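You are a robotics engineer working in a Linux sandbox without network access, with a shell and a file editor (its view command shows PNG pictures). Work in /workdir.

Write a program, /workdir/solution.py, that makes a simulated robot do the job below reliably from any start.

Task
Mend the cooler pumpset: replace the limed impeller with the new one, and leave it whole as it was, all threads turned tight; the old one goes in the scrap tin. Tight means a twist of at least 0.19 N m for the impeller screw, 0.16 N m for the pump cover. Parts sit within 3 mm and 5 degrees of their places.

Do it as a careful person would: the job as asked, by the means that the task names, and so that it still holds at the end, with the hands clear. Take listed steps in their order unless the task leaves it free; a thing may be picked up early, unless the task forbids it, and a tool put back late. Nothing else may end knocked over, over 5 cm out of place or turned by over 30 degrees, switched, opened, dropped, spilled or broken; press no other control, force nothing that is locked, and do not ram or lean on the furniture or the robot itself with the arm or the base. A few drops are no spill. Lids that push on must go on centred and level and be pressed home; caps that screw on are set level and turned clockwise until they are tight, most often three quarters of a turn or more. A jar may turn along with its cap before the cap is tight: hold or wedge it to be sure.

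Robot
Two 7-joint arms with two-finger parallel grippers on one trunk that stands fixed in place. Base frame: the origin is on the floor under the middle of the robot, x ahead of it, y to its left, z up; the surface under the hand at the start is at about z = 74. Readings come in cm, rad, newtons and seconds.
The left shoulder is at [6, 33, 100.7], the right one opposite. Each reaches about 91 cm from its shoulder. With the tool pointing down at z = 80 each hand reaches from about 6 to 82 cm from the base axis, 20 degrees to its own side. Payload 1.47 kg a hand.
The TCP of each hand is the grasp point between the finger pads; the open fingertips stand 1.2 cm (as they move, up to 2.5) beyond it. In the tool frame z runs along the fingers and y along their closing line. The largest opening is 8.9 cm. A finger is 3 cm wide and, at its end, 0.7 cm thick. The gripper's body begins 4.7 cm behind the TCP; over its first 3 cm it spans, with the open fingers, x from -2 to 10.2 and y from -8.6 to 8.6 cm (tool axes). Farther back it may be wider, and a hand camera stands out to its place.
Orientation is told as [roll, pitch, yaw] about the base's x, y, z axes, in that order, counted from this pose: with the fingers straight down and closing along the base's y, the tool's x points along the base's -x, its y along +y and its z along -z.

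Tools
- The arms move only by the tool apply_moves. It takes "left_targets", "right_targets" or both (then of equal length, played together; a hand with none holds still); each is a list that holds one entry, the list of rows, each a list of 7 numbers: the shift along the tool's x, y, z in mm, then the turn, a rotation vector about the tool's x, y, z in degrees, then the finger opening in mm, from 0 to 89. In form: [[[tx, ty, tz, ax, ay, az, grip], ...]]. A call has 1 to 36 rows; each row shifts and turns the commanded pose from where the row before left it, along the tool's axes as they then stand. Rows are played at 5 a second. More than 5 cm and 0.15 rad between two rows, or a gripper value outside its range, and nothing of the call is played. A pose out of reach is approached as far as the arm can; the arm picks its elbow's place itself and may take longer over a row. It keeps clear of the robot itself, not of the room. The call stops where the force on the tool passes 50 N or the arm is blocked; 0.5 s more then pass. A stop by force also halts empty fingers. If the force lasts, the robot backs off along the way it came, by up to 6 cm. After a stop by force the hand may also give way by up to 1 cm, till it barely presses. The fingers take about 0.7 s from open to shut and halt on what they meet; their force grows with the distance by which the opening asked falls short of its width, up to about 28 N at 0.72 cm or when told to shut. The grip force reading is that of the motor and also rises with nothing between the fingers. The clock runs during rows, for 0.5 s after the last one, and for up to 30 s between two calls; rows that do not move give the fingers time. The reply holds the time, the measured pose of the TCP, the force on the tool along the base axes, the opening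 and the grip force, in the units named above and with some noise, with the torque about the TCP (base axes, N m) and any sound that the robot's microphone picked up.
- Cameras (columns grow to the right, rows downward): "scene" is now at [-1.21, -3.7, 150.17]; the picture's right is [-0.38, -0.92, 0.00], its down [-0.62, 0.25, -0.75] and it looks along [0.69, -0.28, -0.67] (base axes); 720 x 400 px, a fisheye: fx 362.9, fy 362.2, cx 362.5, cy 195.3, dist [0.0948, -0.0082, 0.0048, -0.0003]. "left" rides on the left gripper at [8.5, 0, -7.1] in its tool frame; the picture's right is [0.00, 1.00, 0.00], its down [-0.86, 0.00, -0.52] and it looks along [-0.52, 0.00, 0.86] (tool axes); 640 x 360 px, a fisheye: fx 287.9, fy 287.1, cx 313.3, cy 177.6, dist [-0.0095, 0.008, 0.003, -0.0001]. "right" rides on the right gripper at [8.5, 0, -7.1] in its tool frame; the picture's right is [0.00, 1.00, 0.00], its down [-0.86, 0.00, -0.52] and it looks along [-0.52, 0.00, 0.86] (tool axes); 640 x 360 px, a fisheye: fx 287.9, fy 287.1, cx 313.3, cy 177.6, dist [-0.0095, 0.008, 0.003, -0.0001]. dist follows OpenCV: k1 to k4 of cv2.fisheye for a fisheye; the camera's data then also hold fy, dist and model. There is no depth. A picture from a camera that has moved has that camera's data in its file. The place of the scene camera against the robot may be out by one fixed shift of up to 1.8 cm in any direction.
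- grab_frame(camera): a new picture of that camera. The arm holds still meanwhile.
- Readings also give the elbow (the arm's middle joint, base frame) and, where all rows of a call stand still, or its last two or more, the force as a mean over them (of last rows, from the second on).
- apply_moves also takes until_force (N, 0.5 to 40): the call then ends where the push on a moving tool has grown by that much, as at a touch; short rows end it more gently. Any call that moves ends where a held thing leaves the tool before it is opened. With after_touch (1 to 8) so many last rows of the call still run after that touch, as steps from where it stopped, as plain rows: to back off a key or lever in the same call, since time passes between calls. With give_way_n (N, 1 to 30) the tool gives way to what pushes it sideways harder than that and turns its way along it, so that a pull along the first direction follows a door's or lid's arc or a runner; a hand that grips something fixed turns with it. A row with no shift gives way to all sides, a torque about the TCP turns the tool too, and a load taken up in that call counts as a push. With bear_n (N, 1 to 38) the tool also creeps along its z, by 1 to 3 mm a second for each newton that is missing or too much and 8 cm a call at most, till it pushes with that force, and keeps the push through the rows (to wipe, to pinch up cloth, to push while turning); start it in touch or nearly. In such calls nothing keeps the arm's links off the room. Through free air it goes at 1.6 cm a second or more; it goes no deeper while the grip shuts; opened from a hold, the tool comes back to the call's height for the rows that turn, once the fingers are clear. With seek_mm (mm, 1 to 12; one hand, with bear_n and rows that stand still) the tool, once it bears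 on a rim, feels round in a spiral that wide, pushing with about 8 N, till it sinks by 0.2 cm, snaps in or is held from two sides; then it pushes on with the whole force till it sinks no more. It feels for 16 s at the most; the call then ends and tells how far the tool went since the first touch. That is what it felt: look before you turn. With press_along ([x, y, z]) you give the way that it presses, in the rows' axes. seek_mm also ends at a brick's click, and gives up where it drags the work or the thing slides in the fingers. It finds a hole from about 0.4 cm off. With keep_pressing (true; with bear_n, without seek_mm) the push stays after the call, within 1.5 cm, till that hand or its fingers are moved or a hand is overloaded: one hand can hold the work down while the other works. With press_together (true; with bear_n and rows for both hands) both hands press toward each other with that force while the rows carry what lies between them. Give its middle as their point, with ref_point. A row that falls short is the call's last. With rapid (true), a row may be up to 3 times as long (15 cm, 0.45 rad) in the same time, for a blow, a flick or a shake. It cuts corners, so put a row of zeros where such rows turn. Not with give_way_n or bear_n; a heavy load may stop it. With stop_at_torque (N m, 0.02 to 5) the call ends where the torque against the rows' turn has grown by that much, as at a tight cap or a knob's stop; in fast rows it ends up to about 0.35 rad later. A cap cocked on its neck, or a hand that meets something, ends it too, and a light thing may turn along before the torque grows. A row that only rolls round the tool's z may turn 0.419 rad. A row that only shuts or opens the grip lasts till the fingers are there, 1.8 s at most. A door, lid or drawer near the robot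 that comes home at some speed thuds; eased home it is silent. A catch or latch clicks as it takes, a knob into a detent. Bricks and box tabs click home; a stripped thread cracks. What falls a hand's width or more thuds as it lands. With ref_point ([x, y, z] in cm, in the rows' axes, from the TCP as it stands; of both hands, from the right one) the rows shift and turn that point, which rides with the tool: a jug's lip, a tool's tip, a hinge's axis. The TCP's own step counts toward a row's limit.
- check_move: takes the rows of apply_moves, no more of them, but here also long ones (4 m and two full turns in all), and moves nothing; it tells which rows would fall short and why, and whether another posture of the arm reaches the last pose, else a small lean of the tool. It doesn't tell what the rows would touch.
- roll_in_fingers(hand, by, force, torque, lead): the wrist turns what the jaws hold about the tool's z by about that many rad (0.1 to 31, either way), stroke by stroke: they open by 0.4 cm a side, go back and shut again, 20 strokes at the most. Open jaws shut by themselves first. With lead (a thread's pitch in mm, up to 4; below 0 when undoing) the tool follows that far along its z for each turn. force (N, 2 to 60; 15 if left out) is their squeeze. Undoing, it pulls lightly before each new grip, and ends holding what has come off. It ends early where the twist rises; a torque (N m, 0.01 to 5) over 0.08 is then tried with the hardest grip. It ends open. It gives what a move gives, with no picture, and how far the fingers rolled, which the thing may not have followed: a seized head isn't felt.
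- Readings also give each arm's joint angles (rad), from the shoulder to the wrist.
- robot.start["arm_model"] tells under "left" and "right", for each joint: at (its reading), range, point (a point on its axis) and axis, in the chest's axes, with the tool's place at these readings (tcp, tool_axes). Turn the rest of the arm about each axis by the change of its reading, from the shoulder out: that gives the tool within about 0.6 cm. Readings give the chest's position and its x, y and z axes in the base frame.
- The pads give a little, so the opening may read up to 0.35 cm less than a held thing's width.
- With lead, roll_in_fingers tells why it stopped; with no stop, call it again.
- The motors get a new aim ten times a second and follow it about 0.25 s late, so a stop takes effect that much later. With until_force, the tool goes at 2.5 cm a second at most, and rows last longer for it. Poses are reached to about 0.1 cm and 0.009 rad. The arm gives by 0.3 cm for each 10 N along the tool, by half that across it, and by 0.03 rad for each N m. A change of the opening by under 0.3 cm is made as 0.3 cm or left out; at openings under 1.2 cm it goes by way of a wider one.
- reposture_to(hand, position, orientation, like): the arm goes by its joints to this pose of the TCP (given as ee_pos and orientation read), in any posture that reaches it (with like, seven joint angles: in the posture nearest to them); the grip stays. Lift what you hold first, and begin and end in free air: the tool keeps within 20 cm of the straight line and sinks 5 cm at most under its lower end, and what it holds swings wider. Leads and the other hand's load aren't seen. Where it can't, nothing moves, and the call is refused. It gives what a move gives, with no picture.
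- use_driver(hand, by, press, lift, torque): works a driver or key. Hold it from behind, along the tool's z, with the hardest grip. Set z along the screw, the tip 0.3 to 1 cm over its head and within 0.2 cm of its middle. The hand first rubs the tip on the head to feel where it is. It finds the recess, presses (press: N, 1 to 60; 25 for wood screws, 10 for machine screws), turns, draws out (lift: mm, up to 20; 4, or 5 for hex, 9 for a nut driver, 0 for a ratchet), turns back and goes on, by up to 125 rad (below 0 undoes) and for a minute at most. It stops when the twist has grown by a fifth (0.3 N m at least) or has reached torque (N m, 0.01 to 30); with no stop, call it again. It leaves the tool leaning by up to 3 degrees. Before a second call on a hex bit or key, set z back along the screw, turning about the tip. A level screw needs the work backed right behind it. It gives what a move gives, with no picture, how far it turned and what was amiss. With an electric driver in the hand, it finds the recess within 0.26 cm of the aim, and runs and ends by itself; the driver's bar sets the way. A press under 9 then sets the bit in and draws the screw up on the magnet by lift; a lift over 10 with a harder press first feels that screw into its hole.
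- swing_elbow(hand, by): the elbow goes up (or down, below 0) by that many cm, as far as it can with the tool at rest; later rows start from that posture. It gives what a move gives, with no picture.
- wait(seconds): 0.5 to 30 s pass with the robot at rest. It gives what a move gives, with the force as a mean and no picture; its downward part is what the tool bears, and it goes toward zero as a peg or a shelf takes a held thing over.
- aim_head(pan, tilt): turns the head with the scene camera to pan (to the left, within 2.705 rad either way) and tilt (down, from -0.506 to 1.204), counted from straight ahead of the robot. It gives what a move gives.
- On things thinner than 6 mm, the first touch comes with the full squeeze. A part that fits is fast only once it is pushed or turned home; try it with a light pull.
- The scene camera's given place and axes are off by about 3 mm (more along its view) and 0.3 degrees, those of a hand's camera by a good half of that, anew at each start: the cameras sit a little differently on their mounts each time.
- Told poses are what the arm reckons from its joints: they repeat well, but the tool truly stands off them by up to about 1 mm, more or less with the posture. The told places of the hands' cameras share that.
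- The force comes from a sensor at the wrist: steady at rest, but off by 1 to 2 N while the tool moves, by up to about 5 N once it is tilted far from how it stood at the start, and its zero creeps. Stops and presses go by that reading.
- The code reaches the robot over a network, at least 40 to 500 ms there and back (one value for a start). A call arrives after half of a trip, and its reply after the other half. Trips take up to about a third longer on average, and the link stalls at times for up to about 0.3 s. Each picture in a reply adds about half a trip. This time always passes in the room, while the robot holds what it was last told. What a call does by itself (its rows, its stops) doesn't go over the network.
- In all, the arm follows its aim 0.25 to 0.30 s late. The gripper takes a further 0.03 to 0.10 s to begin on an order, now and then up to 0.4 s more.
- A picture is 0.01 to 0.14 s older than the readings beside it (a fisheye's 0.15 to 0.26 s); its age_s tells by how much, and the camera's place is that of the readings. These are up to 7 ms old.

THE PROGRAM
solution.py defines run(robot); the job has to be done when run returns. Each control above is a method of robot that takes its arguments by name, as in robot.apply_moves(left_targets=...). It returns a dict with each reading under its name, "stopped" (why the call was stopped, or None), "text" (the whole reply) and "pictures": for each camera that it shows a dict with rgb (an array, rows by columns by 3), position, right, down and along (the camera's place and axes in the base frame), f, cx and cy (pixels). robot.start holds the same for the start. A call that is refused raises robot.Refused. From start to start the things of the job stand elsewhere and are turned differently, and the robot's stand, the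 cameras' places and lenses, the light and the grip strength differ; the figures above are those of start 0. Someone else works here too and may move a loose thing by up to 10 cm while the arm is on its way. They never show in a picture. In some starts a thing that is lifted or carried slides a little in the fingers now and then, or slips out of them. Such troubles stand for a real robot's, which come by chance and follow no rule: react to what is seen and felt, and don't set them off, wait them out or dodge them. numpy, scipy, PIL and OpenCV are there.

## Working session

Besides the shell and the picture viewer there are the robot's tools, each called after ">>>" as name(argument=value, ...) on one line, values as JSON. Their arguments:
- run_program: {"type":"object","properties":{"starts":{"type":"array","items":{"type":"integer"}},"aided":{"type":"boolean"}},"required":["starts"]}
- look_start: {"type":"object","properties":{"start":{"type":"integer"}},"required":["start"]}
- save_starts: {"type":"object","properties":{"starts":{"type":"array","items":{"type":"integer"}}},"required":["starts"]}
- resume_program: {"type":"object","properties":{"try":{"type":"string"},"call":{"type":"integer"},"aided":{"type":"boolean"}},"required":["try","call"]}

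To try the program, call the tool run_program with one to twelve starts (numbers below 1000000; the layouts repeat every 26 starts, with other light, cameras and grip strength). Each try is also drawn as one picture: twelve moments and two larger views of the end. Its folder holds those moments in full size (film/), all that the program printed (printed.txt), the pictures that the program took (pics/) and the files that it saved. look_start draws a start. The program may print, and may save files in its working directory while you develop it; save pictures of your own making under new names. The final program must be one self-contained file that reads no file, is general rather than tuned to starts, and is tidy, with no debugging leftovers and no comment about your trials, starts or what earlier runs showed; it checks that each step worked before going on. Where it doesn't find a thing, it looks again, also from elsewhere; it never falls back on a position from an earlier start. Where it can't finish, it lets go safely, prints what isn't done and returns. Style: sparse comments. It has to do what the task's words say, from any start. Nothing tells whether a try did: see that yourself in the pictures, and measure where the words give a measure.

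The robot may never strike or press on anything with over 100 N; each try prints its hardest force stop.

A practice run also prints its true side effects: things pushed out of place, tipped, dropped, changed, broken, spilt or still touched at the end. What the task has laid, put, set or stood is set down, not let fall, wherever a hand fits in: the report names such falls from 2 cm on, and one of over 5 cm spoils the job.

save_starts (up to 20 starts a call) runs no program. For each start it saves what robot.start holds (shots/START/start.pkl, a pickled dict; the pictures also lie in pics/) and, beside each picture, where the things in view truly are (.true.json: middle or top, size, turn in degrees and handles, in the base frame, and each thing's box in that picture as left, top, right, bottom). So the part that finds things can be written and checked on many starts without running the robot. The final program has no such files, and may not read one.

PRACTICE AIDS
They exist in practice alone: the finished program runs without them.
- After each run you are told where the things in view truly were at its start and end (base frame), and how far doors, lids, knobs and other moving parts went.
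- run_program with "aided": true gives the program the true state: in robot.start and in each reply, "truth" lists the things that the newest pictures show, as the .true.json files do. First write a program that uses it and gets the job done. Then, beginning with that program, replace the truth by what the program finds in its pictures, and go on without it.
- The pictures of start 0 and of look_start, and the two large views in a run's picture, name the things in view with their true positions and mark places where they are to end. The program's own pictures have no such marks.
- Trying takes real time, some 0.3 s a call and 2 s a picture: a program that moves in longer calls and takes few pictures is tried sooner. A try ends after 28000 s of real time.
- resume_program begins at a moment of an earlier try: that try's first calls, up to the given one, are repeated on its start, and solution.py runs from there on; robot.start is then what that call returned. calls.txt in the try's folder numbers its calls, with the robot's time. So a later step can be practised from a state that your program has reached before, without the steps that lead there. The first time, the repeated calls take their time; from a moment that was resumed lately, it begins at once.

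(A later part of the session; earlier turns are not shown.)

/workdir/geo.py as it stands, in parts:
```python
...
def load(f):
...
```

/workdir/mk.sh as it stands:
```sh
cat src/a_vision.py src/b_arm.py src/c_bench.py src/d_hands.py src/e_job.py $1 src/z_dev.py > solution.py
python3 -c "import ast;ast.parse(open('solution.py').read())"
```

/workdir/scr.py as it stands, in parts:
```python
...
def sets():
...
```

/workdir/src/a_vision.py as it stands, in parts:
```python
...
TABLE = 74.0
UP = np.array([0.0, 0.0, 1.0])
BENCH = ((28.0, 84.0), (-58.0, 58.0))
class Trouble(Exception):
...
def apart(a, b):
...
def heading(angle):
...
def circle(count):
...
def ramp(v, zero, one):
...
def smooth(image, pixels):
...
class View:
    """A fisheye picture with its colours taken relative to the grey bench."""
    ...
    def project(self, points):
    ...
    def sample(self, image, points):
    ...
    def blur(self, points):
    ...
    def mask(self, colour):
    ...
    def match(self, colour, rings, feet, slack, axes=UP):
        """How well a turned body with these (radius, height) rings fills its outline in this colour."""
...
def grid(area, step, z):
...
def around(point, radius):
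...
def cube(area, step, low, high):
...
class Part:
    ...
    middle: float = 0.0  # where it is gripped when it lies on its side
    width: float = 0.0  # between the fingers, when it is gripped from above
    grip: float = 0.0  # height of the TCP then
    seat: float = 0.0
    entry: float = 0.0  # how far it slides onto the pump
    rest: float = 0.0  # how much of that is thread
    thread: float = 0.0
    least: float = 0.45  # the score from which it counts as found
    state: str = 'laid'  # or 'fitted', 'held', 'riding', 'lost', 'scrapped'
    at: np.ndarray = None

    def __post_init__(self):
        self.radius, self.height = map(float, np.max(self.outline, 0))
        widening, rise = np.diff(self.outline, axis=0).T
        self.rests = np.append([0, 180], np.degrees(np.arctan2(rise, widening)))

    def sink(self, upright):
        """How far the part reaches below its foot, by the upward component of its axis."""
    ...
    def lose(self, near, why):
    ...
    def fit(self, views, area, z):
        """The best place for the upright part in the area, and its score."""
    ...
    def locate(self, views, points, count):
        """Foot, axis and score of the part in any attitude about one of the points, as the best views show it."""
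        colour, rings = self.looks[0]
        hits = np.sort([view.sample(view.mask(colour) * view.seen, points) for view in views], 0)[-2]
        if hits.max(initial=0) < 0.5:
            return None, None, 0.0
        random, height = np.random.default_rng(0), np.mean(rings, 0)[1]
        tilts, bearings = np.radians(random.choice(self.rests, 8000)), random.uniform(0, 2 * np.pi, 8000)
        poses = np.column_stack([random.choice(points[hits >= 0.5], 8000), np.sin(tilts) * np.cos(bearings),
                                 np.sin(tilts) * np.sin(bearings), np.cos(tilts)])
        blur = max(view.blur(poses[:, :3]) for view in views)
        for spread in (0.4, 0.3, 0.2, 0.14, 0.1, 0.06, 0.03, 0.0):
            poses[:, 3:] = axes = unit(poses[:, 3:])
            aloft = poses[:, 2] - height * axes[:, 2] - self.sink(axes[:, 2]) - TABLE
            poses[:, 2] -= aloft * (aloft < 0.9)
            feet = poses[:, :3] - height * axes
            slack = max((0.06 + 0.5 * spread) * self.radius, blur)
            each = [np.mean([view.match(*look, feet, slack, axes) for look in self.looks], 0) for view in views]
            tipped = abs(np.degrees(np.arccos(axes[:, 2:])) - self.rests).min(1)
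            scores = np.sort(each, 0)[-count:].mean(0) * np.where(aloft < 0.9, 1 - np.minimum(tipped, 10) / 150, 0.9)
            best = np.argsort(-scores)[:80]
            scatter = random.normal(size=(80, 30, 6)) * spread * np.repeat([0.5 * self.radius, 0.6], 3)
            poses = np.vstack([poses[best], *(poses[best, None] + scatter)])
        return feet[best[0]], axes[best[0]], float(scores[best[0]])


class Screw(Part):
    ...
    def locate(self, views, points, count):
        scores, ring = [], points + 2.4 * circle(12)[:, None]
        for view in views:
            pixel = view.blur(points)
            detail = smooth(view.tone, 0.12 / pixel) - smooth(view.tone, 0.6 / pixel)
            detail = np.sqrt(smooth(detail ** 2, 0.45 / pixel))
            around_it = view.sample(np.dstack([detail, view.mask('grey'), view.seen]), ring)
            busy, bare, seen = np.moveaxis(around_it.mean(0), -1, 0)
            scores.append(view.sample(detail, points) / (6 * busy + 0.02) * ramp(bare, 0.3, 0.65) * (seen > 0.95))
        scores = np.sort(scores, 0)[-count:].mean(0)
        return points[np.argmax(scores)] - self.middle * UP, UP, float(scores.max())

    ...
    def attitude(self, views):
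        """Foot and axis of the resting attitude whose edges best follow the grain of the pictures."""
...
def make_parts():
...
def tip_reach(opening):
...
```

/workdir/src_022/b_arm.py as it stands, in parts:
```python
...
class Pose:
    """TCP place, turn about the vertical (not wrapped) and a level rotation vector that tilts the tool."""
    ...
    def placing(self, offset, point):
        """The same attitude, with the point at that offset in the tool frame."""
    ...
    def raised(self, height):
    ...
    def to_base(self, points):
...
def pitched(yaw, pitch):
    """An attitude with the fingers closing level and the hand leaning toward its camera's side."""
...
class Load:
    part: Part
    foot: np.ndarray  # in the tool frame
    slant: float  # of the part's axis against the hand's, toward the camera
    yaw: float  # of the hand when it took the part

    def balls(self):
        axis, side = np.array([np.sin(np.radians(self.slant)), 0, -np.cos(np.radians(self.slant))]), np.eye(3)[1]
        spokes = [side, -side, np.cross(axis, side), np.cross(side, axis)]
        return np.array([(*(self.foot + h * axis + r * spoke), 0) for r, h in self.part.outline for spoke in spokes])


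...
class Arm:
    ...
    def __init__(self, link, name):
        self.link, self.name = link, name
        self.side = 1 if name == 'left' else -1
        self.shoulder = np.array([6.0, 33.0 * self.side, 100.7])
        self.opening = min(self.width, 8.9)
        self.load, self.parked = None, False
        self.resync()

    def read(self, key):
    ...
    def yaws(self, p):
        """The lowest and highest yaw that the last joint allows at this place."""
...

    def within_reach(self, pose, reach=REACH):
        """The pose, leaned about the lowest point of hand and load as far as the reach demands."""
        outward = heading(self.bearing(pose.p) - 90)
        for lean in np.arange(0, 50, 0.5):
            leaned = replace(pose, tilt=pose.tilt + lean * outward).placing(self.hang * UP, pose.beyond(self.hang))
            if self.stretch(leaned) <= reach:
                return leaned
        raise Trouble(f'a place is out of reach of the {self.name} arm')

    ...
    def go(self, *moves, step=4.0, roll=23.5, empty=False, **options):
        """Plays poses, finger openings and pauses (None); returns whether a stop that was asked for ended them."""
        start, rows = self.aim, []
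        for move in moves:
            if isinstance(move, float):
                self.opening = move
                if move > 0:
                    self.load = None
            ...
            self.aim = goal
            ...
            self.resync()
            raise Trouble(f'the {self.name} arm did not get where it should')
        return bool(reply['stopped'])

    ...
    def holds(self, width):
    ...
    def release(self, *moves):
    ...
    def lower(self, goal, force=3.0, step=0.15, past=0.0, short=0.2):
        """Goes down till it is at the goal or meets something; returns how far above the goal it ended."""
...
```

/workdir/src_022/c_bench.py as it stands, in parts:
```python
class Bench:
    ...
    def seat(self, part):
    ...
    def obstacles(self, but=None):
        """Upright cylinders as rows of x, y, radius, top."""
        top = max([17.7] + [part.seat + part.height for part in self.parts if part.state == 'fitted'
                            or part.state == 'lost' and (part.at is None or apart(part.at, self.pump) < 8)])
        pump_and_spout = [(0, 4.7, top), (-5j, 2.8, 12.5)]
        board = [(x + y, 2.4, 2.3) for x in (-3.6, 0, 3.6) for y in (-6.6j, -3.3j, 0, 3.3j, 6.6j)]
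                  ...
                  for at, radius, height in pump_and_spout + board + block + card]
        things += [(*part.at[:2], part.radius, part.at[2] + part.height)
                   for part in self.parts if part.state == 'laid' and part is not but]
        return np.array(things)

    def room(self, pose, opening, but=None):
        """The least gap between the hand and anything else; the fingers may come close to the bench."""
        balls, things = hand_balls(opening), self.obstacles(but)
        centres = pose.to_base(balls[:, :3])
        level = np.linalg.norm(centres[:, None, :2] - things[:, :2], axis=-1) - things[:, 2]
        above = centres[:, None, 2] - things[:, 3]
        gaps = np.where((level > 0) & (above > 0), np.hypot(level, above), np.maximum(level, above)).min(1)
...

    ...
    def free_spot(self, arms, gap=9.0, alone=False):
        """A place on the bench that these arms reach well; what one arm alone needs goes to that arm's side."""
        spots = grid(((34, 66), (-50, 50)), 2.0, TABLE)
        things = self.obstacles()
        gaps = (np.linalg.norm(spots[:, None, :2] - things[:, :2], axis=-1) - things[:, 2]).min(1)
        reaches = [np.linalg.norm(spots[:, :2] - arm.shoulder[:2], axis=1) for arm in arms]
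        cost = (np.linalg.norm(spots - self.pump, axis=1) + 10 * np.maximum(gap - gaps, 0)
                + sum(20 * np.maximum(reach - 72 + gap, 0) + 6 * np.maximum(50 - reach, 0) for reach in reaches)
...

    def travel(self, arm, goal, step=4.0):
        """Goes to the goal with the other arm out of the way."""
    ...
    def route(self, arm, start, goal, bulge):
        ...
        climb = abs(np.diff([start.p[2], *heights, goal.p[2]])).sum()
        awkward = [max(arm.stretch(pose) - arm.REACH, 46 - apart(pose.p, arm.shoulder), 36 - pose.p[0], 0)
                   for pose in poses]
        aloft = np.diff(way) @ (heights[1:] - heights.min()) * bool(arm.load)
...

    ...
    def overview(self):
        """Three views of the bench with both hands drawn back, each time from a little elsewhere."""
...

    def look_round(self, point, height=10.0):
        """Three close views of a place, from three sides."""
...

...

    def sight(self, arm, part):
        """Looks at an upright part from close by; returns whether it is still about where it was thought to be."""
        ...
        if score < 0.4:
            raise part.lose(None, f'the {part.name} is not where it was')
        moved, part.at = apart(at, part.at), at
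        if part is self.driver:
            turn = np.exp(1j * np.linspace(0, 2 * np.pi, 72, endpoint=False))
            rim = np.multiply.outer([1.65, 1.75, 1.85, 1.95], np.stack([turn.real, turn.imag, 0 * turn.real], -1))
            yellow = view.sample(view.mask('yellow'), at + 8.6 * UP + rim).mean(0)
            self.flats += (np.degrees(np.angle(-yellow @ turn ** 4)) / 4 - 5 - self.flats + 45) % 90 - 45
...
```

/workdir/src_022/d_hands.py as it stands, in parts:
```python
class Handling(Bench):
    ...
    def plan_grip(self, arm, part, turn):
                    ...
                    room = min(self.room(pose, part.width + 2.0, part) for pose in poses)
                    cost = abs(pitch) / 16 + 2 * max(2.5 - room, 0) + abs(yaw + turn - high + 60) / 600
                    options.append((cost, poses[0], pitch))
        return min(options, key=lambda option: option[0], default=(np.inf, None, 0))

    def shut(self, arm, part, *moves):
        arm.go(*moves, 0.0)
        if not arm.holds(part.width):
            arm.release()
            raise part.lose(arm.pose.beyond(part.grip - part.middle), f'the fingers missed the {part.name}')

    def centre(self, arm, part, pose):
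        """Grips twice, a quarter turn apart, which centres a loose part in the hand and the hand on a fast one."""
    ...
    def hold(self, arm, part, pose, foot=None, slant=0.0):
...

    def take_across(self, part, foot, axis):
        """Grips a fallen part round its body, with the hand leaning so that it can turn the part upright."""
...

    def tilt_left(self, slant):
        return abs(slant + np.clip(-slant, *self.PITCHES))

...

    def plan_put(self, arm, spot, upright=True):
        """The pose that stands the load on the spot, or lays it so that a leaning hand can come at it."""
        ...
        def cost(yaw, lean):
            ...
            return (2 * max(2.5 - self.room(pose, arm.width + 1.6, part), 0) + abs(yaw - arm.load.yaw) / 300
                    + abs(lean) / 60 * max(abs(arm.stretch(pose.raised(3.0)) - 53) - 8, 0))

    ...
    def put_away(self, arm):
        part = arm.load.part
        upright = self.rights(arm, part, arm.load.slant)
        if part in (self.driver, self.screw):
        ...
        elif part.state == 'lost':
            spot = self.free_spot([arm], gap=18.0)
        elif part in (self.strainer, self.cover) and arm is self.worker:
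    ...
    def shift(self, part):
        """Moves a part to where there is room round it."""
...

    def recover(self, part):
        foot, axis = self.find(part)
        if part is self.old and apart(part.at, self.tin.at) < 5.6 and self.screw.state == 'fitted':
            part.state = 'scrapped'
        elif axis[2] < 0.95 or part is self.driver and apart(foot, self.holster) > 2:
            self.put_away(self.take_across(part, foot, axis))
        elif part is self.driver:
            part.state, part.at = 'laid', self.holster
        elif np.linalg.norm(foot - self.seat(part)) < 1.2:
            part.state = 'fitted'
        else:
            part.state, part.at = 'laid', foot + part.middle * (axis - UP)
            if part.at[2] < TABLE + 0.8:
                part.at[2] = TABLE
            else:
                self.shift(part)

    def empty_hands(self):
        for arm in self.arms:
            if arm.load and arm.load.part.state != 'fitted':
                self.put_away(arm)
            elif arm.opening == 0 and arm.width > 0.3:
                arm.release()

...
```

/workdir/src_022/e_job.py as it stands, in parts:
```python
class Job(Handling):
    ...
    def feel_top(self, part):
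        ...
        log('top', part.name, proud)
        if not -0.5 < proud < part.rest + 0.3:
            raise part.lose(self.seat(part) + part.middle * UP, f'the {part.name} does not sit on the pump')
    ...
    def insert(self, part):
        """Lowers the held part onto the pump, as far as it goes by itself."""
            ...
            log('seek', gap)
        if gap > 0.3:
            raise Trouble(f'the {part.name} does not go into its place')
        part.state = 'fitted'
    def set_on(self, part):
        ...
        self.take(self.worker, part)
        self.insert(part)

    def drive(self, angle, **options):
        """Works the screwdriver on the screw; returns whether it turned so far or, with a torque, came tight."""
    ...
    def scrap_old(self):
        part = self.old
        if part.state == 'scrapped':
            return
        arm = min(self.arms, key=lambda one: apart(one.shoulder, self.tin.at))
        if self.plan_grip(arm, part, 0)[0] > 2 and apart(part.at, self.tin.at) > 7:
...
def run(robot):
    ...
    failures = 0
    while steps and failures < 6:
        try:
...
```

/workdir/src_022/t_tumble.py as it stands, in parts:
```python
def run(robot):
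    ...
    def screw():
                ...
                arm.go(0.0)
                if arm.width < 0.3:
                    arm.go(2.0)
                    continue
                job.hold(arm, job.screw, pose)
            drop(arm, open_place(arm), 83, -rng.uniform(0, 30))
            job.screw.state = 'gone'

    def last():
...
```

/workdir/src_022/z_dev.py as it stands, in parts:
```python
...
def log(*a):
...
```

```bash
cd /workdir && cat > sv6.py <<'EOF'
import numpy as np, cv2, geo, scr, sys, time
exec(open('src/a_vision.py').read())
S = scr.sets(); S[2]['truth']=(np.array([58.6,21.2,74.8]),180,0)
P=grid(((22,84),(-56,56)),0.25,TABLE+0.6)
def maps(views,points,mode):
    scores, ring = [], points + mode.get('ring',2.4) * circle(12)[:, None]
    for view in views:
        pixel = view.blur(points)
        detail = smooth(view.tone, 0.12 / pixel) - smooth(view.tone, 0.6 / pixel)
        detail = np.sqrt(smooth(detail ** 2, 0.45 / pixel))
        a = view.sample(np.dstack([detail, view.mask('grey'), view.seen]), ring)
        busy, bare, seen = np.moveaxis(a.mean(0), -1, 0)
        if 'q' in mode: busy=np.sort(a[...,0],0)[mode['q']]
        d=view.sample(detail, points)
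        s=d / (mode.get('b',6) * busy + 0.02) * ramp(bare, 0.3, 0.65) * (seen > 0.95)
        if 'self' in mode: s*=ramp(view.sample(smooth(view.mask('grey'),0.7/pixel),points),0.3,0.55)
        scores.append(s)
    return np.array(scores)
for c in S: c['V']={k:[View(geo.load(f)) for f in c[k]] for k in ('far','near')}
for mode,comb in [({},'mean'),({},'med'),({},'geo'),(dict(self=1),'mean'),(dict(self=1,q=8),'mean'),(dict(self=1,q=8),'med'),(dict(self=1,q=7,b=8),'geo'),(dict(self=1,ring=2.0),'geo')]:
  for key in ('far','near'):
    T=[];R=[]
    for c in S:
        t=c['truth'][0]; pts=P
        for n,r in (('limed impeller',2.4),('new impeller',2.4),('pump cover',3.3),('pump strainer',4)): pts=pts[np.linalg.norm(pts[:,:2]-c['all'][n][0][:2],axis=1)>r]
        d=np.linalg.norm(pts[:,:2]-t[:2],axis=1); pts,d=pts[d<16],d[d<16]
        M=maps(c['V'][key],pts,mode); m={'mean':M.mean(0),'med':np.median(M,0),'geo':np.sqrt(M).mean(0)**2}[comb]
        T.append(m[d<1.2].max()); R.append(m[d>2.2].max())
    print(mode,comb,key,'true',np.sort(T)[:6].round(2),'rivals',np.sort(R)[-5:].round(2))
EOF
python3 sv6.py
```

```text
{} mean far true [0.39 0.53 0.54 0.59 0.68 0.74] rivals [0.46 0.48 0.48 0.49 0.57]
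{} mean near true [0.41 0.57 0.66 0.68 0.7  0.71] rivals [0.41 0.41 0.41 0.43 0.5 ]
{} med far true [0.39 0.58 0.63 0.68 0.7  0.72] rivals [0.43 0.44 0.44 0.47 0.5 ]
{} med near true [0.46 0.6  0.73 0.75 0.75 0.76] rivals [0.42 0.42 0.43 0.44 0.58]
{} geo far true [0.38 0.52 0.52 0.58 0.68 0.72] rivals [0.42 0.43 0.47 0.48 0.52]
{} geo near true [0.4  0.56 0.65 0.66 0.7  0.7 ] rivals [0.41 0.41 0.41 0.42 0.48]
{'self': 1} mean far true [0.39 0.53 0.54 0.59 0.68 0.74] rivals [0.35 0.37 0.37 0.38 0.44]
{'self': 1} mean near true [0.41 0.57 0.66 0.68 0.7  0.71] rivals [0.32 0.37 0.38 0.38 0.47]
{'self': 1, 'q': 8} mean far true [0.28 0.5  0.52 0.6  0.63 0.67] rivals [0.28 0.3  0.32 0.32 0.34]
{'self': 1, 'q': 8} mean near true [0.28 0.56 0.59 0.62 0.67 0.68] rivals [0.26 0.27 0.3  0.33 0.36]
{'self': 1, 'q': 8} med far true [0.28 0.58 0.65 0.69 0.7  0.71] rivals [0.29 0.3  0.31 0.32 0.39]
{'self': 1, 'q': 8} med near true [0.29 0.62 0.64 0.66 0.69 0.7 ] rivals [0.29 0.32 0.32 0.34 0.43]
{'self': 1, 'q': 7, 'b': 8} geo far true [0.24 0.39 0.42 0.53 0.58 0.59] rivals [0.29 0.29 0.29 0.3  0.31]
{'self': 1, 'q': 7, 'b': 8} geo near true [0.25 0.51 0.52 0.53 0.56 0.62] rivals [0.25 0.25 0.27 0.3  0.31]
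{'self': 1, 'ring': 2.0} geo far true [0.36 0.46 0.48 0.49 0.51 0.54] rivals [0.3  0.3  0.31 0.34 0.37]
{'self': 1, 'ring': 2.0} geo near true [0.38 0.52 0.53 0.53 0.55 0.56] rivals [0.28 0.31 0.31 0.32 0.39]
```

```bash
cd /workdir && python3 - <<'EOF'
s=open('src/a_vision.py').read()
a=s.index("            around_it = view.sample"); b=s.index("        return points[np.argmax(scores)] - self.middle")
s=s[:a]+"""            busy = np.sort(view.sample(detail, ring), 0)[8]
            bare = np.minimum(view.sample(view.mask('grey'), ring).mean(0),
                              view.sample(smooth(view.mask('grey'), 0.7 / pixel), points) + 0.1)
            seen = view.sample(view.seen, ring).min(0)
            scores.append(view.sample(detail, points) / (6 * busy + 0.02) * ramp(bare, 0.35, 0.65) * seen)
        scores = np.sort(scores, 0)[-max(count - 1, 1)]
"""+s[b:]
s=s.replace("for view in views], 0)[-2]\n        if hits","for view in views], 0)[-min(count, 2)]\n        if hits")
open('src/a_vision.py','w').write(s)
EOF
python3 sv5.py | cut -c1-100
cat > rep.py <<'EOF'
import re,glob,numpy as np,geo,sys
names={'strainer':'pump strainer','cover':'pump cover','limed impeller':'limed impeller','new impeller':'new impeller','screw':'impeller screw','screwdriver':'stubby screwdriver'}
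def finds(pat):
    out=[]
    for d in sorted(glob.glob('runs/'+pat)):
        L=open(d+'/log.txt').read().split('\n')
        files=[f for f in sorted(glob.glob(d+'/pics/*.png')) if not f.split('/')[-1].startswith('000')]
        k=0; last=[]; TT={}; n=0
        for l in L:
            if l[:1].isdigit(): n=int(l.split()[0])
            if 'grab_frame' in l and l[0].isdigit(): last.append(files[k]); k+=1
            m=re.match(r'\s+T (.*?) (\[.*?\]) tilt (\S+) yaw (\S+)',l)
            if m: TT[m[1]]=(np.array(eval(m[2])),float(m[3]) if m[3]!='None' else 0)
            m=re.match(r'\s+>> find (.*?) (\[.*?\]|None) (\[.*?\]|None) (\[.*?\]|None) (\S+)',l)
            if m:
                g=lambda t:None if t=='None' else np.array(t[1:-1].split(),float)
                out.append(dict(run=d[5:],n=n,name=m[1],guess=g(m[2]),foot=g(m[3]),axis=g(m[4]),score=float(m[5]),files=last[-3:],truth=TT.get(names[m[1]])))
    return out
EOF
python3 - <<'EOF'
import rep,cv2,geo,numpy as np
F=[f for f in rep.finds('022_*') if f['name']=='cover' and f['guess'] is not None]
rows=[]
for f in F:
    c=f['foot']+1.9*f['axis']; row=[]
    for fn in f['files']:
        p=geo.load(fn); u,v=geo.project(p,c); d=np.linalg.norm(p['position']-c); sc=55/(5*p['f']/d)
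        im=cv2.warpAffine(p['rgb'][:,:,::-1],np.float32([[sc,0,55-sc*u],[0,sc,55-sc*v]]),(110,110))
        cv2.putText(im,'%s:%d T%d f%d'%(f['run'][-3:],f['n'],f['truth'][1],np.degrees(np.arccos(f['axis'][2]))),(2,10),0,0.33,(0,255,255),1); row.append(im)
    rows.append(np.hstack(row))
while len(rows)%4: rows.append(0*rows[0])
cv2.imwrite('v/cov.png',np.vstack([np.hstack(rows[i:i+4]) for i in range(0,len(rows),4)]))
EOF
```

```text
290 133 over 29.9(0.56) 29.9(0.56) | far 0.4(0.65) rival 0.23 | t133 b   0 e0.16 t133 b   0 e0.12 2.
290 132 over 0.3(0.96) 0.3(0.96) | far 0.8(0.88) rival 0.42 | t133 b   0 e0.09 t133 b   0 e0.09 1.7s
316 180 over 0.6(1.58) 0.6(1.58) | far 0.6(0.70) rival 0.26 | t180 b   0 e0.11 t180 b 130 e0.09 1.8s
316 180 over 0.5(1.24) 0.5(1.24) | far 0.4(1.03) rival 0.24 | t180 b-100 e0.06 t180 b-100 e0.07 2.1s
316 180 over 0.4(1.59) 0.4(1.59) | far 0.1(1.12) rival 0.31 | t180 b   0 e0.05 t180 b  60 e0.09 2.3s
322  61 over 1.4(0.77) 1.4(0.77) | far 0.4(1.15) rival 0.23 | t133 b-130 e0.33 t133 b  50 e0.68 2.1s
322 180 over 1.4(1.20) 1.4(1.20) | far 0.5(0.82) rival 0.25 | t180 b  70 e0.03 t180 b -70 e0.09 2.0s
322 180 over 1.4(1.09) 1.4(1.09) | far 0.4(0.77) rival 0.28 | t180 b   0 e0.04 t180 b-140 e0.07 2.1s
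295  61 over 0.6(0.63) 0.6(0.63) | far 0.3(0.80) rival 0.22 | t 61 b -30 e0.05 t 61 b -30 e0.11 2.1s
295  61 over 0.2(1.07) 0.2(1.07) | far 0.5(0.71) rival 0.31 | t 61 b -30 e0.14 t 61 b -40 e0.30 2.0s
295 180 over 0.6(0.73) 0.6(0.73) | far 7.6(0.32) rival 0.32 | t 61 b -90 e7.36 t 61 b-100 e7.25 2.1s
310  61 over 0.7(3.23) 0.7(3.23) | far 0.6(1.38) rival 0.22 | t 61 b  30 e0.11 t 61 b  30 e0.11 2.3s
310 133 over 0.8(0.80) 0.8(0.80) | far 0.2(0.69) rival 0.32 | t133 b -90 e0.24 t133 b -90 e0.24 1.7s
292 133 over 62.0(0.65) 62.0(0.65) | far 0.7(0.59) rival 0.24 | t133 b  10 e0.17 t133 b  10 e0.16 1.
292 180 over 0.5(1.27) 0.5(1.27) | far 0.2(1.41) rival 0.23 | t180 b   0 e0.04 t180 b  20 e0.04 2.0s
292  61 over 0.8(0.61) 0.8(0.61) | far 0.3(0.93) rival 0.28 | t 61 b-160 e0.23 t 61 b-160 e0.23 1.8s
287  60 over 1.5(1.11) 1.5(1.11) | far 0.2(1.26) rival 0.25 | t 61 b 150 e0.08 t 61 b 150 e0.08 1.6s
287  61 over 1.4(1.64) 1.4(1.64) | far 0.6(1.34) rival 0.29 | t133 b -90 e0.60 t133 b -90 e0.60 1.9s
```

View /workdir/v/cov.png

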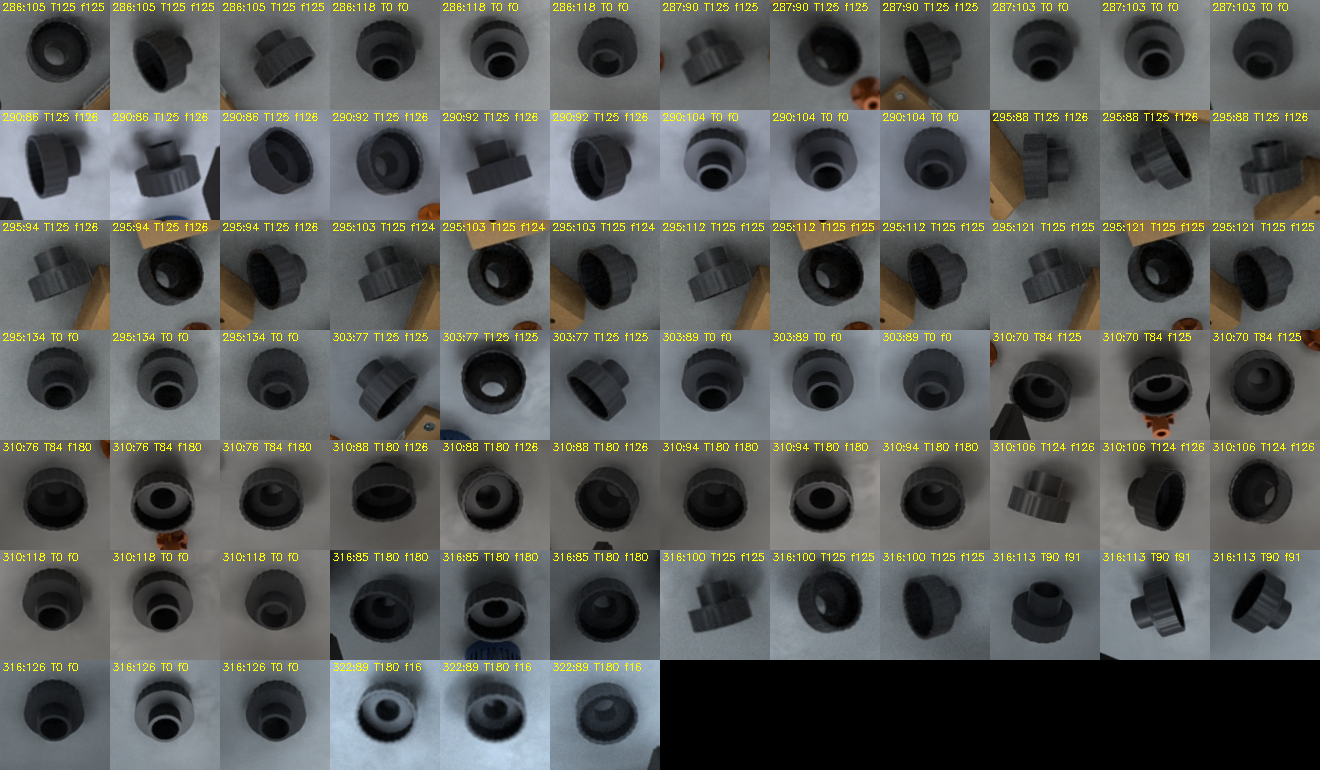

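```bash
cd /workdir && cat > rep2.py <<'EOF'
import rep,cv2,geo,numpy as np,sys
exec(open('src/a_vision.py').read())
parts={p.name:p for p in make_parts()}
F=[f for f in rep.finds('022_*') if f['name']=='cover' and f['guess'] is not None and (f['truth'][1]in(0,180) or f['run'].endswith('310'))]
for f in F:
    part=parts[f['name']]; V=[View(geo.load(x)) for x in f['files']]
    c=f['foot']+1.9*f['axis']; out=[]
    for ax,z in ((UP,74),(-UP,77.8)):
        feet=grid(around(c,2),0.1,z)
        each=np.array([v.match(*part.looks[0],feet,0.17,ax) for v in V]); i=each.mean(0).argmax()
        out.append('%.2f %s'%(each.mean(0)[i],each[:,i].round(2)))
    print(f['run'],f['n'],f['truth'][1],'found',int(np.degrees(np.arccos(f['axis'][2]))),f['score'],'| up',out[0],'| down',out[1])
f=[f for f in F if f['run'].endswith('322')][0]
row=[]
for x in f['files']:
    v=View(geo.load(x)); u,w=v.project(f['truth'][0]).astype(int)
    row.append(np.vstack([v.cam['rgb'][w-60:w+60,u-60:u+60,::-1],np.uint8(255*np.dstack([v.mask('black')]*3))[w-60:w+60,u-60:u+60]]))
cv2.imwrite('v/cov.png',cv2.resize(np.hstack(row),None,fx=2,fy=2))
EOF
python3 rep2.py
```

```text
022_start286 118 0.0 found 0 0.61 | up 0.61 [0.69 0.5  0.65] | down 0.33 [0.34 0.18 0.46]
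022_start287 103 0.0 found 0 0.64 | up 0.64 [0.79 0.4  0.72] | down 0.33 [0.63 0.24 0.11]
022_start290 104 0.0 found 0 0.63 | up 0.64 [0.4  0.59 0.93] | down 0.32 [0.28 0.07 0.61]
022_start295 134 0.0 found 0 0.6 | up 0.60 [0.55 0.54 0.72] | down 0.33 [0.33 0.26 0.39]
022_start303 89 0.0 found 0 0.65 | up 0.66 [0.72 0.46 0.79] | down 0.37 [0.37 0.27 0.48]
022_start310 70 84.0 found 125 0.6 | up 0.38 [0.29 0.34 0.5 ] | down 0.58 [0.57 0.55 0.61]
022_start310 76 84.0 found 180 0.61 | up 0.36 [0.52 0.27 0.31] | down 0.61 [0.79 0.42 0.62]
022_start310 88 180.0 found 126 0.64 | up 0.43 [0.43 0.27 0.6 ] | down 0.62 [0.79 0.33 0.75]
022_start310 94 180.0 found 180 0.61 | up 0.35 [0.45 0.37 0.23] | down 0.62 [0.86 0.41 0.58]
022_start310 106 124.0 found 126 0.63 | up 0.42 [0.3  0.49 0.47] | down 0.54 [0.4  0.51 0.71]
022_start310 118 0.0 found 0 0.69 | up 0.70 [0.77 0.38 0.93] | down 0.37 [0.3  0.19 0.6 ]
022_start316 85 180.0 found 180 0.71 | up 0.34 [0.31 0.32 0.39] | down 0.69 [0.74 0.47 0.87]
022_start316 126 0.0 found 0 0.68 | up 0.64 [0.93 0.38 0.6 ] | down 0.33 [0.39 0.13 0.47]
022_start322 89 180.0 found 16 0.5 | up 0.41 [0.13 0.38 0.71] | down 0.37 [0.22 0.54 0.36]
```

View /workdir/v/cov.png

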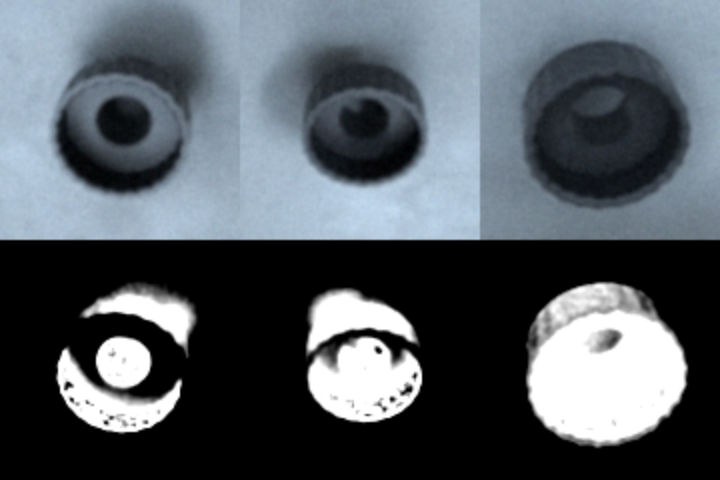

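```bash
cd /workdir && cat > rep3.py <<'EOF'
import rep,cv2,geo,numpy as np,sys
exec(open('src/a_vision.py').read())
parts={p.name:p for p in make_parts()}; part=parts['cover']
F=[f for f in rep.finds('022_*') if f['name']=='cover' and f['guess'] is not None]
def dark(v,mode):
    r, g, b = np.moveaxis(v.rgb + 0.02, -1, 0); rg, rb = (r - g) / (r + g), (r - b) / (r + b); level = (r + g + b) / 3
    if mode[2]:
        bg=cv2.resize(cv2.medianBlur(np.uint8(np.clip(cv2.resize(level,None,fx=.125,fy=.125,interpolation=cv2.INTER_AREA)*100,0,255)),21).astype(np.float32)/100,level.shape[::-1])
        level=level/np.maximum(bg,0.5)
    return np.float32(np.min([ramp(level,*mode[:2]),ramp(abs(rb),0.25,0.15),ramp(abs(rg),0.2,0.1)],0))
for f in F: f['V']=[View(geo.load(x)) for x in f['files']]
for mode in [(0.58,0.42,0),(0.8,0.35,0),(0.9,0.45,0),(0.8,0.35,1),(0.9,0.45,1)]:
    out=[]
    for f in F:
        for v in f['V']: v.masks['black']=dark(v,mode)
        foot,axis,s=part.locate(f['V'],cube(around(f['foot']+1.9*f['axis'],5),0.98,74,82),3)
        t=np.degrees(np.arccos(axis[2])); T=f['truth'][1]; T=180 if T==84 else T
        out.append('%.2f%s'%(s,'' if abs(t-T)<8 else '!%d/%d'%(t,T)))
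    print(mode,' '.join(out))
EOF
python3 rep3.py
```

```text
(0.58, 0.42, 0) 0.65 0.61 0.61 0.64 0.71 0.77 0.64 0.48!90/125 0.59 0.56 0.59 0.55 0.59 0.62 0.65 0.64!125/180 0.61 0.62!125/180 0.61 0.63 0.69 0.71 0.65 0.72 0.68 0.49!17/180
(0.8, 0.35, 0) 0.58 0.57 0.47 0.57 0.70 0.70 0.59 0.39!90/125 0.49 0.49 0.51 0.49 0.53 0.49 0.58 0.58!125/180 0.53!42/180 0.56 0.54 0.56 0.63 0.63 0.60 0.65 0.65 0.52!17/180
(0.9, 0.45, 0) 0.52 0.55 0.41!90/125 0.56 0.75 0.69 0.56 0.35!89/125 0.47 0.47 0.48 0.46 0.49 0.43 0.52 0.57 0.52 0.50 0.52 0.53 0.59 0.57 0.58 0.67 0.68 0.54!17/180
(0.8, 0.35, 1) 0.60 0.57 0.54 0.59 0.68 0.70 0.60 0.44 0.51 0.51 0.50 0.49 0.54 0.55 0.58 0.57!125/180 0.54!124/180 0.54 0.54!125/180 0.56 0.64 0.59 0.59 0.66 0.68 0.55!16/180
(0.9, 0.45, 1) 0.58 0.56 0.52 0.56 0.72 0.69 0.59 0.45 0.50 0.51 0.52 0.50 0.52 0.53 0.56 0.58!126/180 0.54 0.56 0.54!125/180 0.56 0.62 0.64 0.59 0.69 0.69 0.55!17/180
```

```bash
cd /workdir && cat > ed.py <<'EOF'
def sub(f,a,b,n=1):
    s=open('src/'+f).read()
    assert s.count(a)==n,(f,a,s.count(a))
    open('src/'+f,'w').write(s.replace(a,b))
def span(f,a,b,new):
    s=open('src/'+f).read()
    i=s.index(a); j=s.index(b,i) if b else len(s)
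    open('src/'+f,'w').write(s[:i]+new+s[j:])
EOF
python3 - <<'EOF'
from ed import *
B='b_arm.py'
sub(B,"""    yaw: float  # of the hand when it took the part
""","""    yaw: float  # of the hand when it took the part
    askew: bool = False
""")
sub(B,"self.load, self.parked = None, False","self.load, self.parked, self.mishaps = None, False, []")
sub(B,"""    def within_reach(self""",'''    def misgiving(self, pose):
        """How near the pose comes to those in which the arm was held up."""
        mark = np.array([8.0, 0, -24.0])
        return sum(max(10 - np.linalg.norm(pose.to_base(mark) - other.to_base(mark)), 0) for other in self.mishaps)

    def strain(self, pose):
        """How far the wrist would be from where it has room: off the trunk and both shoulders, and within reach."""
        flange, stretch = pose.beyond(-24.7), self.stretch(pose)
        return self.misgiving(pose) + max(stretch - self.REACH, 39 - stretch, 22 - flange[0],
                                          28 - apart(flange, self.shoulder * [1, -1, 1]), 0)

    def held_up(self, why):
        self.mishaps.append(self.pose)
        return Trouble(why)

    def within_reach(self''')
sub(B,"raise Trouble(f'the {self.name} arm did not get where it should')","raise self.held_up(f'the {self.name} arm did not get where it should')")

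C='c_bench.py'
span(C,"        top = max([17.7]","        pump_and_spout","""        others = [part for part in self.parts if part is not but]
        top = max([17.7] + [part.seat + part.height for part in others if part.state == 'fitted'
                            or part.state == 'lost' and (part.at is None or apart(part.at, self.pump) < 8)])
""")
span(C,"        things += [(*part.at[:2]","    def room(",'''        things += [(*part.at[:2], part.radius, part.at[2] + part.height)
                   for part in others if part.state == 'laid' and part is not self.tin]
        things += [(*wall[:2], 1.8, TABLE + self.tin.height) for wall in self.tin.at + 6.2 * circle(12)]
        return np.array(things)

    def gaps(self, spots):
        things = self.obstacles()
        return (np.linalg.norm(spots[:, None, :2] - things[:, :2], axis=-1) - things[:, 2]).min(1)

''')
span(C,"        spots = grid(((34, 66)","        reaches =","""        spots = grid(((25 + gap, 66), (-50, 50)), 2.0, TABLE)
""")
sub(C,"10 * np.maximum(gap - gaps, 0)","10 * np.maximum(gap - self.gaps(spots), 0)")
sub(C,"""[max(arm.stretch(pose) - arm.REACH, 46 - apart(pose.p, arm.shoulder), 36 - pose.p[0], 0)
                   for pose in poses]""","[max(arm.strain(pose), 46 - apart(pose.p, arm.shoulder), 36 - pose.p[0]) for pose in poses]")
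span(C,"    def look_round(","    def sight(",'''    def look_round(self, point, close=False):
        """Three near views of a place, from three sides and from as low as there is room."""
        arm = min(self.arms, key=lambda one: abs(apart(one.shoulder, point) - 55) + 8 * one.parked - one.side * point[1] / 2)
        low, high = arm.yaws(point)
        arm.opening, views = 1.2 if close else 8.9, []
        for side in sorted(np.linspace(low + 20, high - 80, 3), reverse=arm.aim.yaw > low + 120):
            options = []
            for height, yaw in product(np.arange(3.5 if close else 10, 28, 2), side + np.array([0, 18, -18, 35, -35])):
                beyond = 3.2 if close else 3.5 - 0.7 * height
                pose = arm.within_reach(Pose(point + height * UP + beyond * heading(yaw), yaw))
                crowding = 10 * max(2.5 - self.room(pose, arm.opening), 0) + arm.misgiving(pose)
                options.append((height + crowding + abs(yaw - side) / 20, pose))
            self.travel(arm, min(options, key=lambda option: option[0])[1])
            views.append(arm.view())
        return views

    def hiding_places(self, part):
        area, step = ((21.0, 86.0), BENCH[1]), 0.35 * part.radius
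        if part is self.screw:
            points = grid(area, step, TABLE + 0.6)
            return points[self.gaps(points) > 0.4]
        return np.vstack([cube(area, step, TABLE, TABLE + 8), cube(around(self.pump, 7), step, TABLE + 8, TABLE + 24),
                          cube(around(self.holster, 3), step, TABLE + 8, TABLE + 12)])

    def find(self, part):
        """Foot and axis of a lost part, however it lies."""
        points = self.hiding_places(part)
        for attempt in range(12):
            guess, least = part.at, part.least
            if guess is None:
                foot, axis, score = part.locate(self.overview(), points, 2 if attempt < 5 else 1)
                least /= 2
            else:
                gaps = np.linalg.norm((points - guess)[:, :2], axis=1)
                foot, axis, score = part.locate(self.look_round(guess), points[gaps < 16], 3)
                if score < least:
                    points = points[gaps > 6]
            log('find', part.name, guess, foot, axis, score)
            part.at = foot + part.middle * axis if score >= least else None
            if guess is not None and part.at is not None and np.linalg.norm(part.at - guess) < 4:
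                return part.attitude(self.look_round(part.at, close=True)) if part is self.screw else (foot, axis)
        raise Trouble(f'the {part.name} is not to be found')

''')
sub(C,"""            turn = np.exp(1j * np.linspace(0, 2 * np.pi, 72, endpoint=False))
            rim = np.multiply.outer([1.65, 1.75, 1.85, 1.95], np.stack([turn.real, turn.imag, 0 * turn.real], -1))
""","""            rim, turn = np.multiply.outer([1.65, 1.75, 1.85, 1.95], circle(72)), circle(72) @ [1, 1j, 0]
""")
sub(C,"raise part.lose(None, f'the {part.name} is not where it was')","raise part.lose(part.at if part is self.tin else None, f'the {part.name} is not where it was')")

D='d_hands.py'
sub(D,"""                    cost = abs(pitch) / 16 + 2 * max(2.5 - room, 0) + abs(yaw + turn - high + 60) / 600
                    options.append((cost, poses[0], pitch))""","""                    cost = abs(pitch) / 16 + 2 * max(2.5 - room, 0) + abs(yaw + turn - high + 60) / 600
                    options.append((cost + arm.misgiving(poses[0]) / 4, poses[0], pitch))""")
span(D,"    def take_across(","    def tilt_left(",'''    def grips_across(self, part, middle, axis):
        """Ways to grip a fallen part round its body, with their cost; those that can turn it upright are cheap."""
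        depth = part.middle * axis[2] + part.sink(axis[2]) - 0.15
        pitches = range(self.PITCHES[0], 1 if part is self.screw else self.PITCHES[1] + 1, 5)
        for arm, skew, pitch in product(self.arms, range(0, 360, 30 if part.height < 4 else 180), pitches):
            # The lowest corner of the fingers goes down to whatever the part lies on.
            level, steep = abs(heading(pitch)[:2]) + 1e-6
            inward = min(0.45 if part is self.screw else 1.5, 0.5 * depth / steep)
            offset = np.array([(1.5 - inward) * (1 if pitch > 0 else -1), 0,
                               tip_reach(2 * part.radius) - min(2.0, (depth - inward * steep) / level)])
            low, high = arm.yaws(middle)
            yaw = low - 15 + (np.degrees(np.arctan2(axis[1], axis[0])) + skew - low + 15) % 360
            pose = pitched(yaw, pitch).placing(offset, middle)
            if yaw <= high + 15 and arm.stretch(pose.raised(3.0)) <= arm.REACH:
                x, y, z = axis @ pose.axes
                load = Load(part, offset - part.middle * np.array([x, 0, z]), np.degrees(np.arctan2(x, -z)), yaw, abs(y) > 0.2)
                cost = self.tilt_left(load) / 15 if self.rights(arm, load) else 7.0 + 5 * abs(y)
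                cost += 4 * max(1.5 - self.room(pose, 2 * part.radius + 2.0, part), 0) + arm.strain(pose) / 2
                yield cost + abs(pitch) / 40 + 0.5 * arm.parked, arm, pose, load

    def take_across(self, part, foot, axis):
        grips = self.grips_across(part, foot + part.middle * axis, axis)
        cost, arm, pose, load = min(grips, key=lambda grip: grip[0], default=(np.inf, None, None, None))
        log('across', part.name, np.degrees(np.arccos(axis[2])), cost, pose, load and load.slant, load and load.askew, axis)
        if cost > 30:
            raise Trouble(f'there is no room to grip the fallen {part.name}')
        arm.opening = min(2 * part.radius + 2.0, 8.9)
        self.travel(arm, pose.raised(part.radius + 3.5))
        gap = arm.lower(pose, force=3.0, step=0.35, short=0.4 * part.radius)
        if gap > 0.6 * part.radius:
            raise arm.held_up(f'the fingers met something above the fallen {part.name}')
        arm.go(arm.aim.raised(0.15 * (gap > 0.1)), 0.0)
        if not 1.0 < arm.width / part.radius < 2.4:
            arm.release()
            raise arm.held_up(f'the fingers missed the fallen {part.name}')
        arm.load = replace(load, foot=(foot - arm.pose.p) @ pose.axes * [1, 0, 1])
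        return arm

''')
span(D,"    def tilt_left(","    def plan_put(",'''    def tilt_left(self, load):
        return abs(load.slant + np.clip(-load.slant, *self.PITCHES))

    def rights(self, arm, load):
        """Whether the hand can lean so far that the part goes into its hole, or comes upright when it is let go."""
        part = load.part
        if load.askew or part is self.driver and arm is self.left:
            return False
        bears = {self.driver: 3, self.screw: 15}.get(part, 0.7 * np.degrees(np.arctan2(part.radius, part.middle)))
        return self.tilt_left(load) < bears

''')
sub(D,"""                    + abs(lean) / 60 * max(abs(arm.stretch(pose.raised(3.0)) - 53) - 8, 0))""",
"""                    + abs(lean) / 60 * (arm.strain(pose) + max(abs(arm.stretch(pose.raised(3.0)) - 53) - 8, 0))
                    + arm.misgiving(pose) / 4)""")
sub(D,"upright = self.rights(arm, part, arm.load.slant)","upright = self.rights(arm, arm.load)")
sub(D,"spot = self.free_spot([arm], gap=18.0)","spot = self.free_spot([arm], gap=15.0)")
span(D,"    def recover(","    def empty_hands(",'''    def recover(self, part):
        if part is self.tin:
            at, score = part.fit(self.overview(), BENCH, TABLE)
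            if score > 0.3:
                part.state, part.at = 'laid', at
            return
        if part is self.screw:
            self.old.at = self.old.fit(self.look_round(self.old.at + UP), around(self.old.at, 12.0), TABLE)[0]
        foot, axis = self.find(part)
        if part is self.driver and axis[2] > 0.95 and apart(foot, self.holster) < 2:
            part.state, part.at = 'laid', self.holster
        elif part.seat and axis[2] > 0.95 and np.linalg.norm(foot - self.seat(part)) < 1.2:
            part.state = 'fitted'
        elif axis[2] < 0.99 or part is self.driver:
            self.put_away(self.take_across(part, foot, axis))
        else:
            part.state, part.at = 'laid', foot + part.middle * (axis - UP)
            if part.at[2] < TABLE + 0.8:
                part.at[2] = TABLE
            else:
                self.shift(part)

''')

E='e_job.py'
sub(E,"if not -0.5 < proud < part.rest + 0.3:","if not -0.35 < proud < part.rest + 0.3:")
sub(E,"""        if gap > 0.3:
            raise Trouble(f'the {part.name} does not go into its place')""","""        if gap > 0.3:
            raise part.lose(None, f'the {part.name} does not go into its place')""")
sub(E,"""        if not arm.holds(part.width):
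            raise Trouble('the fingers missed the screw')
        self.hold(arm, part, pose)
        arm.go(pose.raised(1.8), step=0.5)
""","""        if arm.width < 0.3:
            raise part.lose(part.at, 'the screw is no longer in the limed impeller')
        if not arm.holds(part.width):
            raise Trouble('the fingers missed the screw')
        self.hold(arm, part, pose)
""")
sub(E,"""            self.insert(part)
            arm.go(arm.aim.raised(-0.05))
""","""            try:
                arm.go(arm.aim.raised(1.8), step=0.5)
                self.insert(part)
            except Trouble:
                # A screw that slips right over a bore is felt for there first.
                for state, place in (('riding', self.old.at), ('fitted', self.pump)):
                    if not arm.load and apart(part.at, place) < 1.0:
                        part.state = state
                raise
            arm.go(arm.aim.raised(-0.05))
""")
sub(E,"""        if part.state == 'scrapped':
            return
""","")
sub(E,"while steps and failures < 6:","while steps and failures < 8:")
sub('a_vision.py',"'riding', 'lost', 'scrapped'","'riding', 'lost'")
EOF
grep -n "def hold" -A6 src/d_hands.py; grep -n "self.hold(" src/*.py; sh mk.sh && python3 mock.py 2>&1 | tail -3; cat mock.py | head -60
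```

```text
40:    def hold(self, arm, part, pose, foot=None, slant=0.0):
41-        offset = part.grip * UP if foot is None else (foot - pose.p) @ pose.axes * [1, 0, 1]
42-        arm.load = Load(part, offset, slant, pose.yaw)
43-        if part.state != 'lost':
44-            part.state = 'held'
45-
46-    def take(self, arm, part, centred=True):
src/d_hands.py:69:        self.hold(arm, part, pose, pose.beyond(2.5) - (part.grip - 2.5) * UP, -pitch)
src/e_job.py:84:        self.hold(arm, part, arm.aim)
src/e_job.py:239:        self.hold(arm, part, pose)
  File "<string>", line 205, in locate
  File "<string>", line 79, in blur
AttributeError: 'View' object has no attribute 'eye'
import pickle,json,sys,io,contextlib
src=''.join(open('src/'+f).read() for f in ['a_vision.py','b_arm.py','c_bench.py','d_hands.py','e_job.py'])
exec(src)
VERB=len(sys.argv)>1
def log(*a):
    if VERB: print('  >>',*a)
np.set_printoptions(precision=2,suppress=True)
class Refused(Exception): pass
class Mock:
    Refused=Refused
    def __init__(s,d):
        s.d=d; s.t=0; s.p={};s.R={};s.yaw={};s.w={}; s.worst=0; s.j7=0; s.n=0; s.pics=0
        for h in('left','right'):
            s.p[h]=np.array(d[h+'_ee_pos']); s.R[h]=Rotation.from_euler('xyz',d[h+'_orientation']).as_matrix()*[-1,1,-1]; s.yaw[h]=0; s.w[h]=8.88
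        s.start=s.rep(); s.start['pictures']=d['pictures']; s.want=0
    def j(s,h):
        sd=1 if h=='left' else -1
        az=np.degrees(np.arctan2(s.p[h][1]-33*sd,s.p[h][0]-6))
        return np.radians(sd*(s.yaw[h]-az))-np.pi
    def rep(s):
        r={'stopped':None,'text':'','clock':s.t}
        for h in('left','right'):
            r[h+'_ee_pos']=list(s.p[h]); r[h+'_orientation']=list(Rotation.from_matrix(s.R[h]*[-1,1,-1]).as_euler('xyz')); r[h+'_grip_width']=s.w[h]
            r[h+'_joint angles']=[0,(np.hypot(s.p[h][0]-6,abs(s.p[h][1])-33)-47)/20,0,0,0,0,s.j(h)]; r[h+'_torque']=[0,0,0.4]; r[h+'_force']=[0,0,0]
        return r
    def apply_moves(s,**kw):
        s.n+=1
        for h in('left','right'):
            if h+'_targets' not in kw: continue
            rows=kw[h+'_targets'][0]; assert 1<=len(rows)<=36
            for r in rows:
                a=np.radians(r[3:6]); lim=0.419 if np.hypot(*a[:2])<1e-6 and np.linalg.norm(r[:3])<3 else 0.15
                assert np.linalg.norm(r[:3])<=50 and np.linalg.norm(a)<=lim and 0<=r[6]<=89,r
                s.p[h]=s.p[h]+s.R[h]@np.array(r[:3])/10; s.R[h]=s.R[h]@Rotation.from_rotvec(a).as_matrix()
                y=np.degrees(np.arctan2(-s.R[h][0,1],s.R[h][1,1])); s.yaw[h]=y+360*round((s.yaw[h]-y)/360)
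                s.w[h]=r[6]/10 if r[6]>0 else 0.0
                arm=getattr(JOB,h); z=s.R[h][:,2]; b=arm.shoulder-(s.p[h]-24.7*z)
                s.worst=max(s.worst,np.linalg.norm(b-7.6*unit(b-z*(b@z)))); s.j7=max(s.j7,abs(s.j(h)))
            if VERB: print(h[0],len(rows),s.p[h],round(s.yaw[h]),'tilt %.1f'%np.degrees(np.arccos(-s.R[h][2,2].clip(-1,1))),round(s.w[h],2),{k:v for k,v in kw.items() if 'targets' not in k})
        s.t+=0.2*len(rows)+0.8
        r=s.rep()
        return r
    def reposture_to(s,hand,position,orientation,like):
        s.p[hand]=np.array(position); s.R[hand]=Rotation.from_euler('xyz',orientation).as_matrix()*[-1,1,-1]; y=np.degrees(orientation[2]); sd=1 if hand=='left' else -1; w=np.degrees(np.arctan2(position[1]-33*sd,position[0]-6))+sd*np.degrees(like[6]+np.pi); s.yaw[hand]=y+360*round((w-y)/360); s.t+=3; return s.rep()
    def aim_head(s,**k): return s.rep()
    def grab_frame(s,camera): s.pics+=1; return {'pictures':s.d['pictures']}
    def use_driver(s,**k): s.t+=25; return dict(s.rep(),turned=k['by'],stopped='the twist has grown' if k['by']>0 else None)
Arm.holds=lambda s,w:True
Arm.check_load=lambda s:None
View.__init__=lambda *a:None
View.mask=lambda *a:None
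View.sample=lambda s,m,p:-np.real(np.exp(1j*np.linspace(0,2*np.pi,72,endpoint=False))**4)[None]
def fit(self,views,area,z):
    if self.at is not None: return self.at.copy(),0.9
    return np.array([*TR[self.name][:2],z]),0.9
Part.fit=fit
Job.is_free=lambda s,p: p is not s.strainer
_ft=Job.feel_top
def ft(s,p):
    try: _ft(s,p)
```

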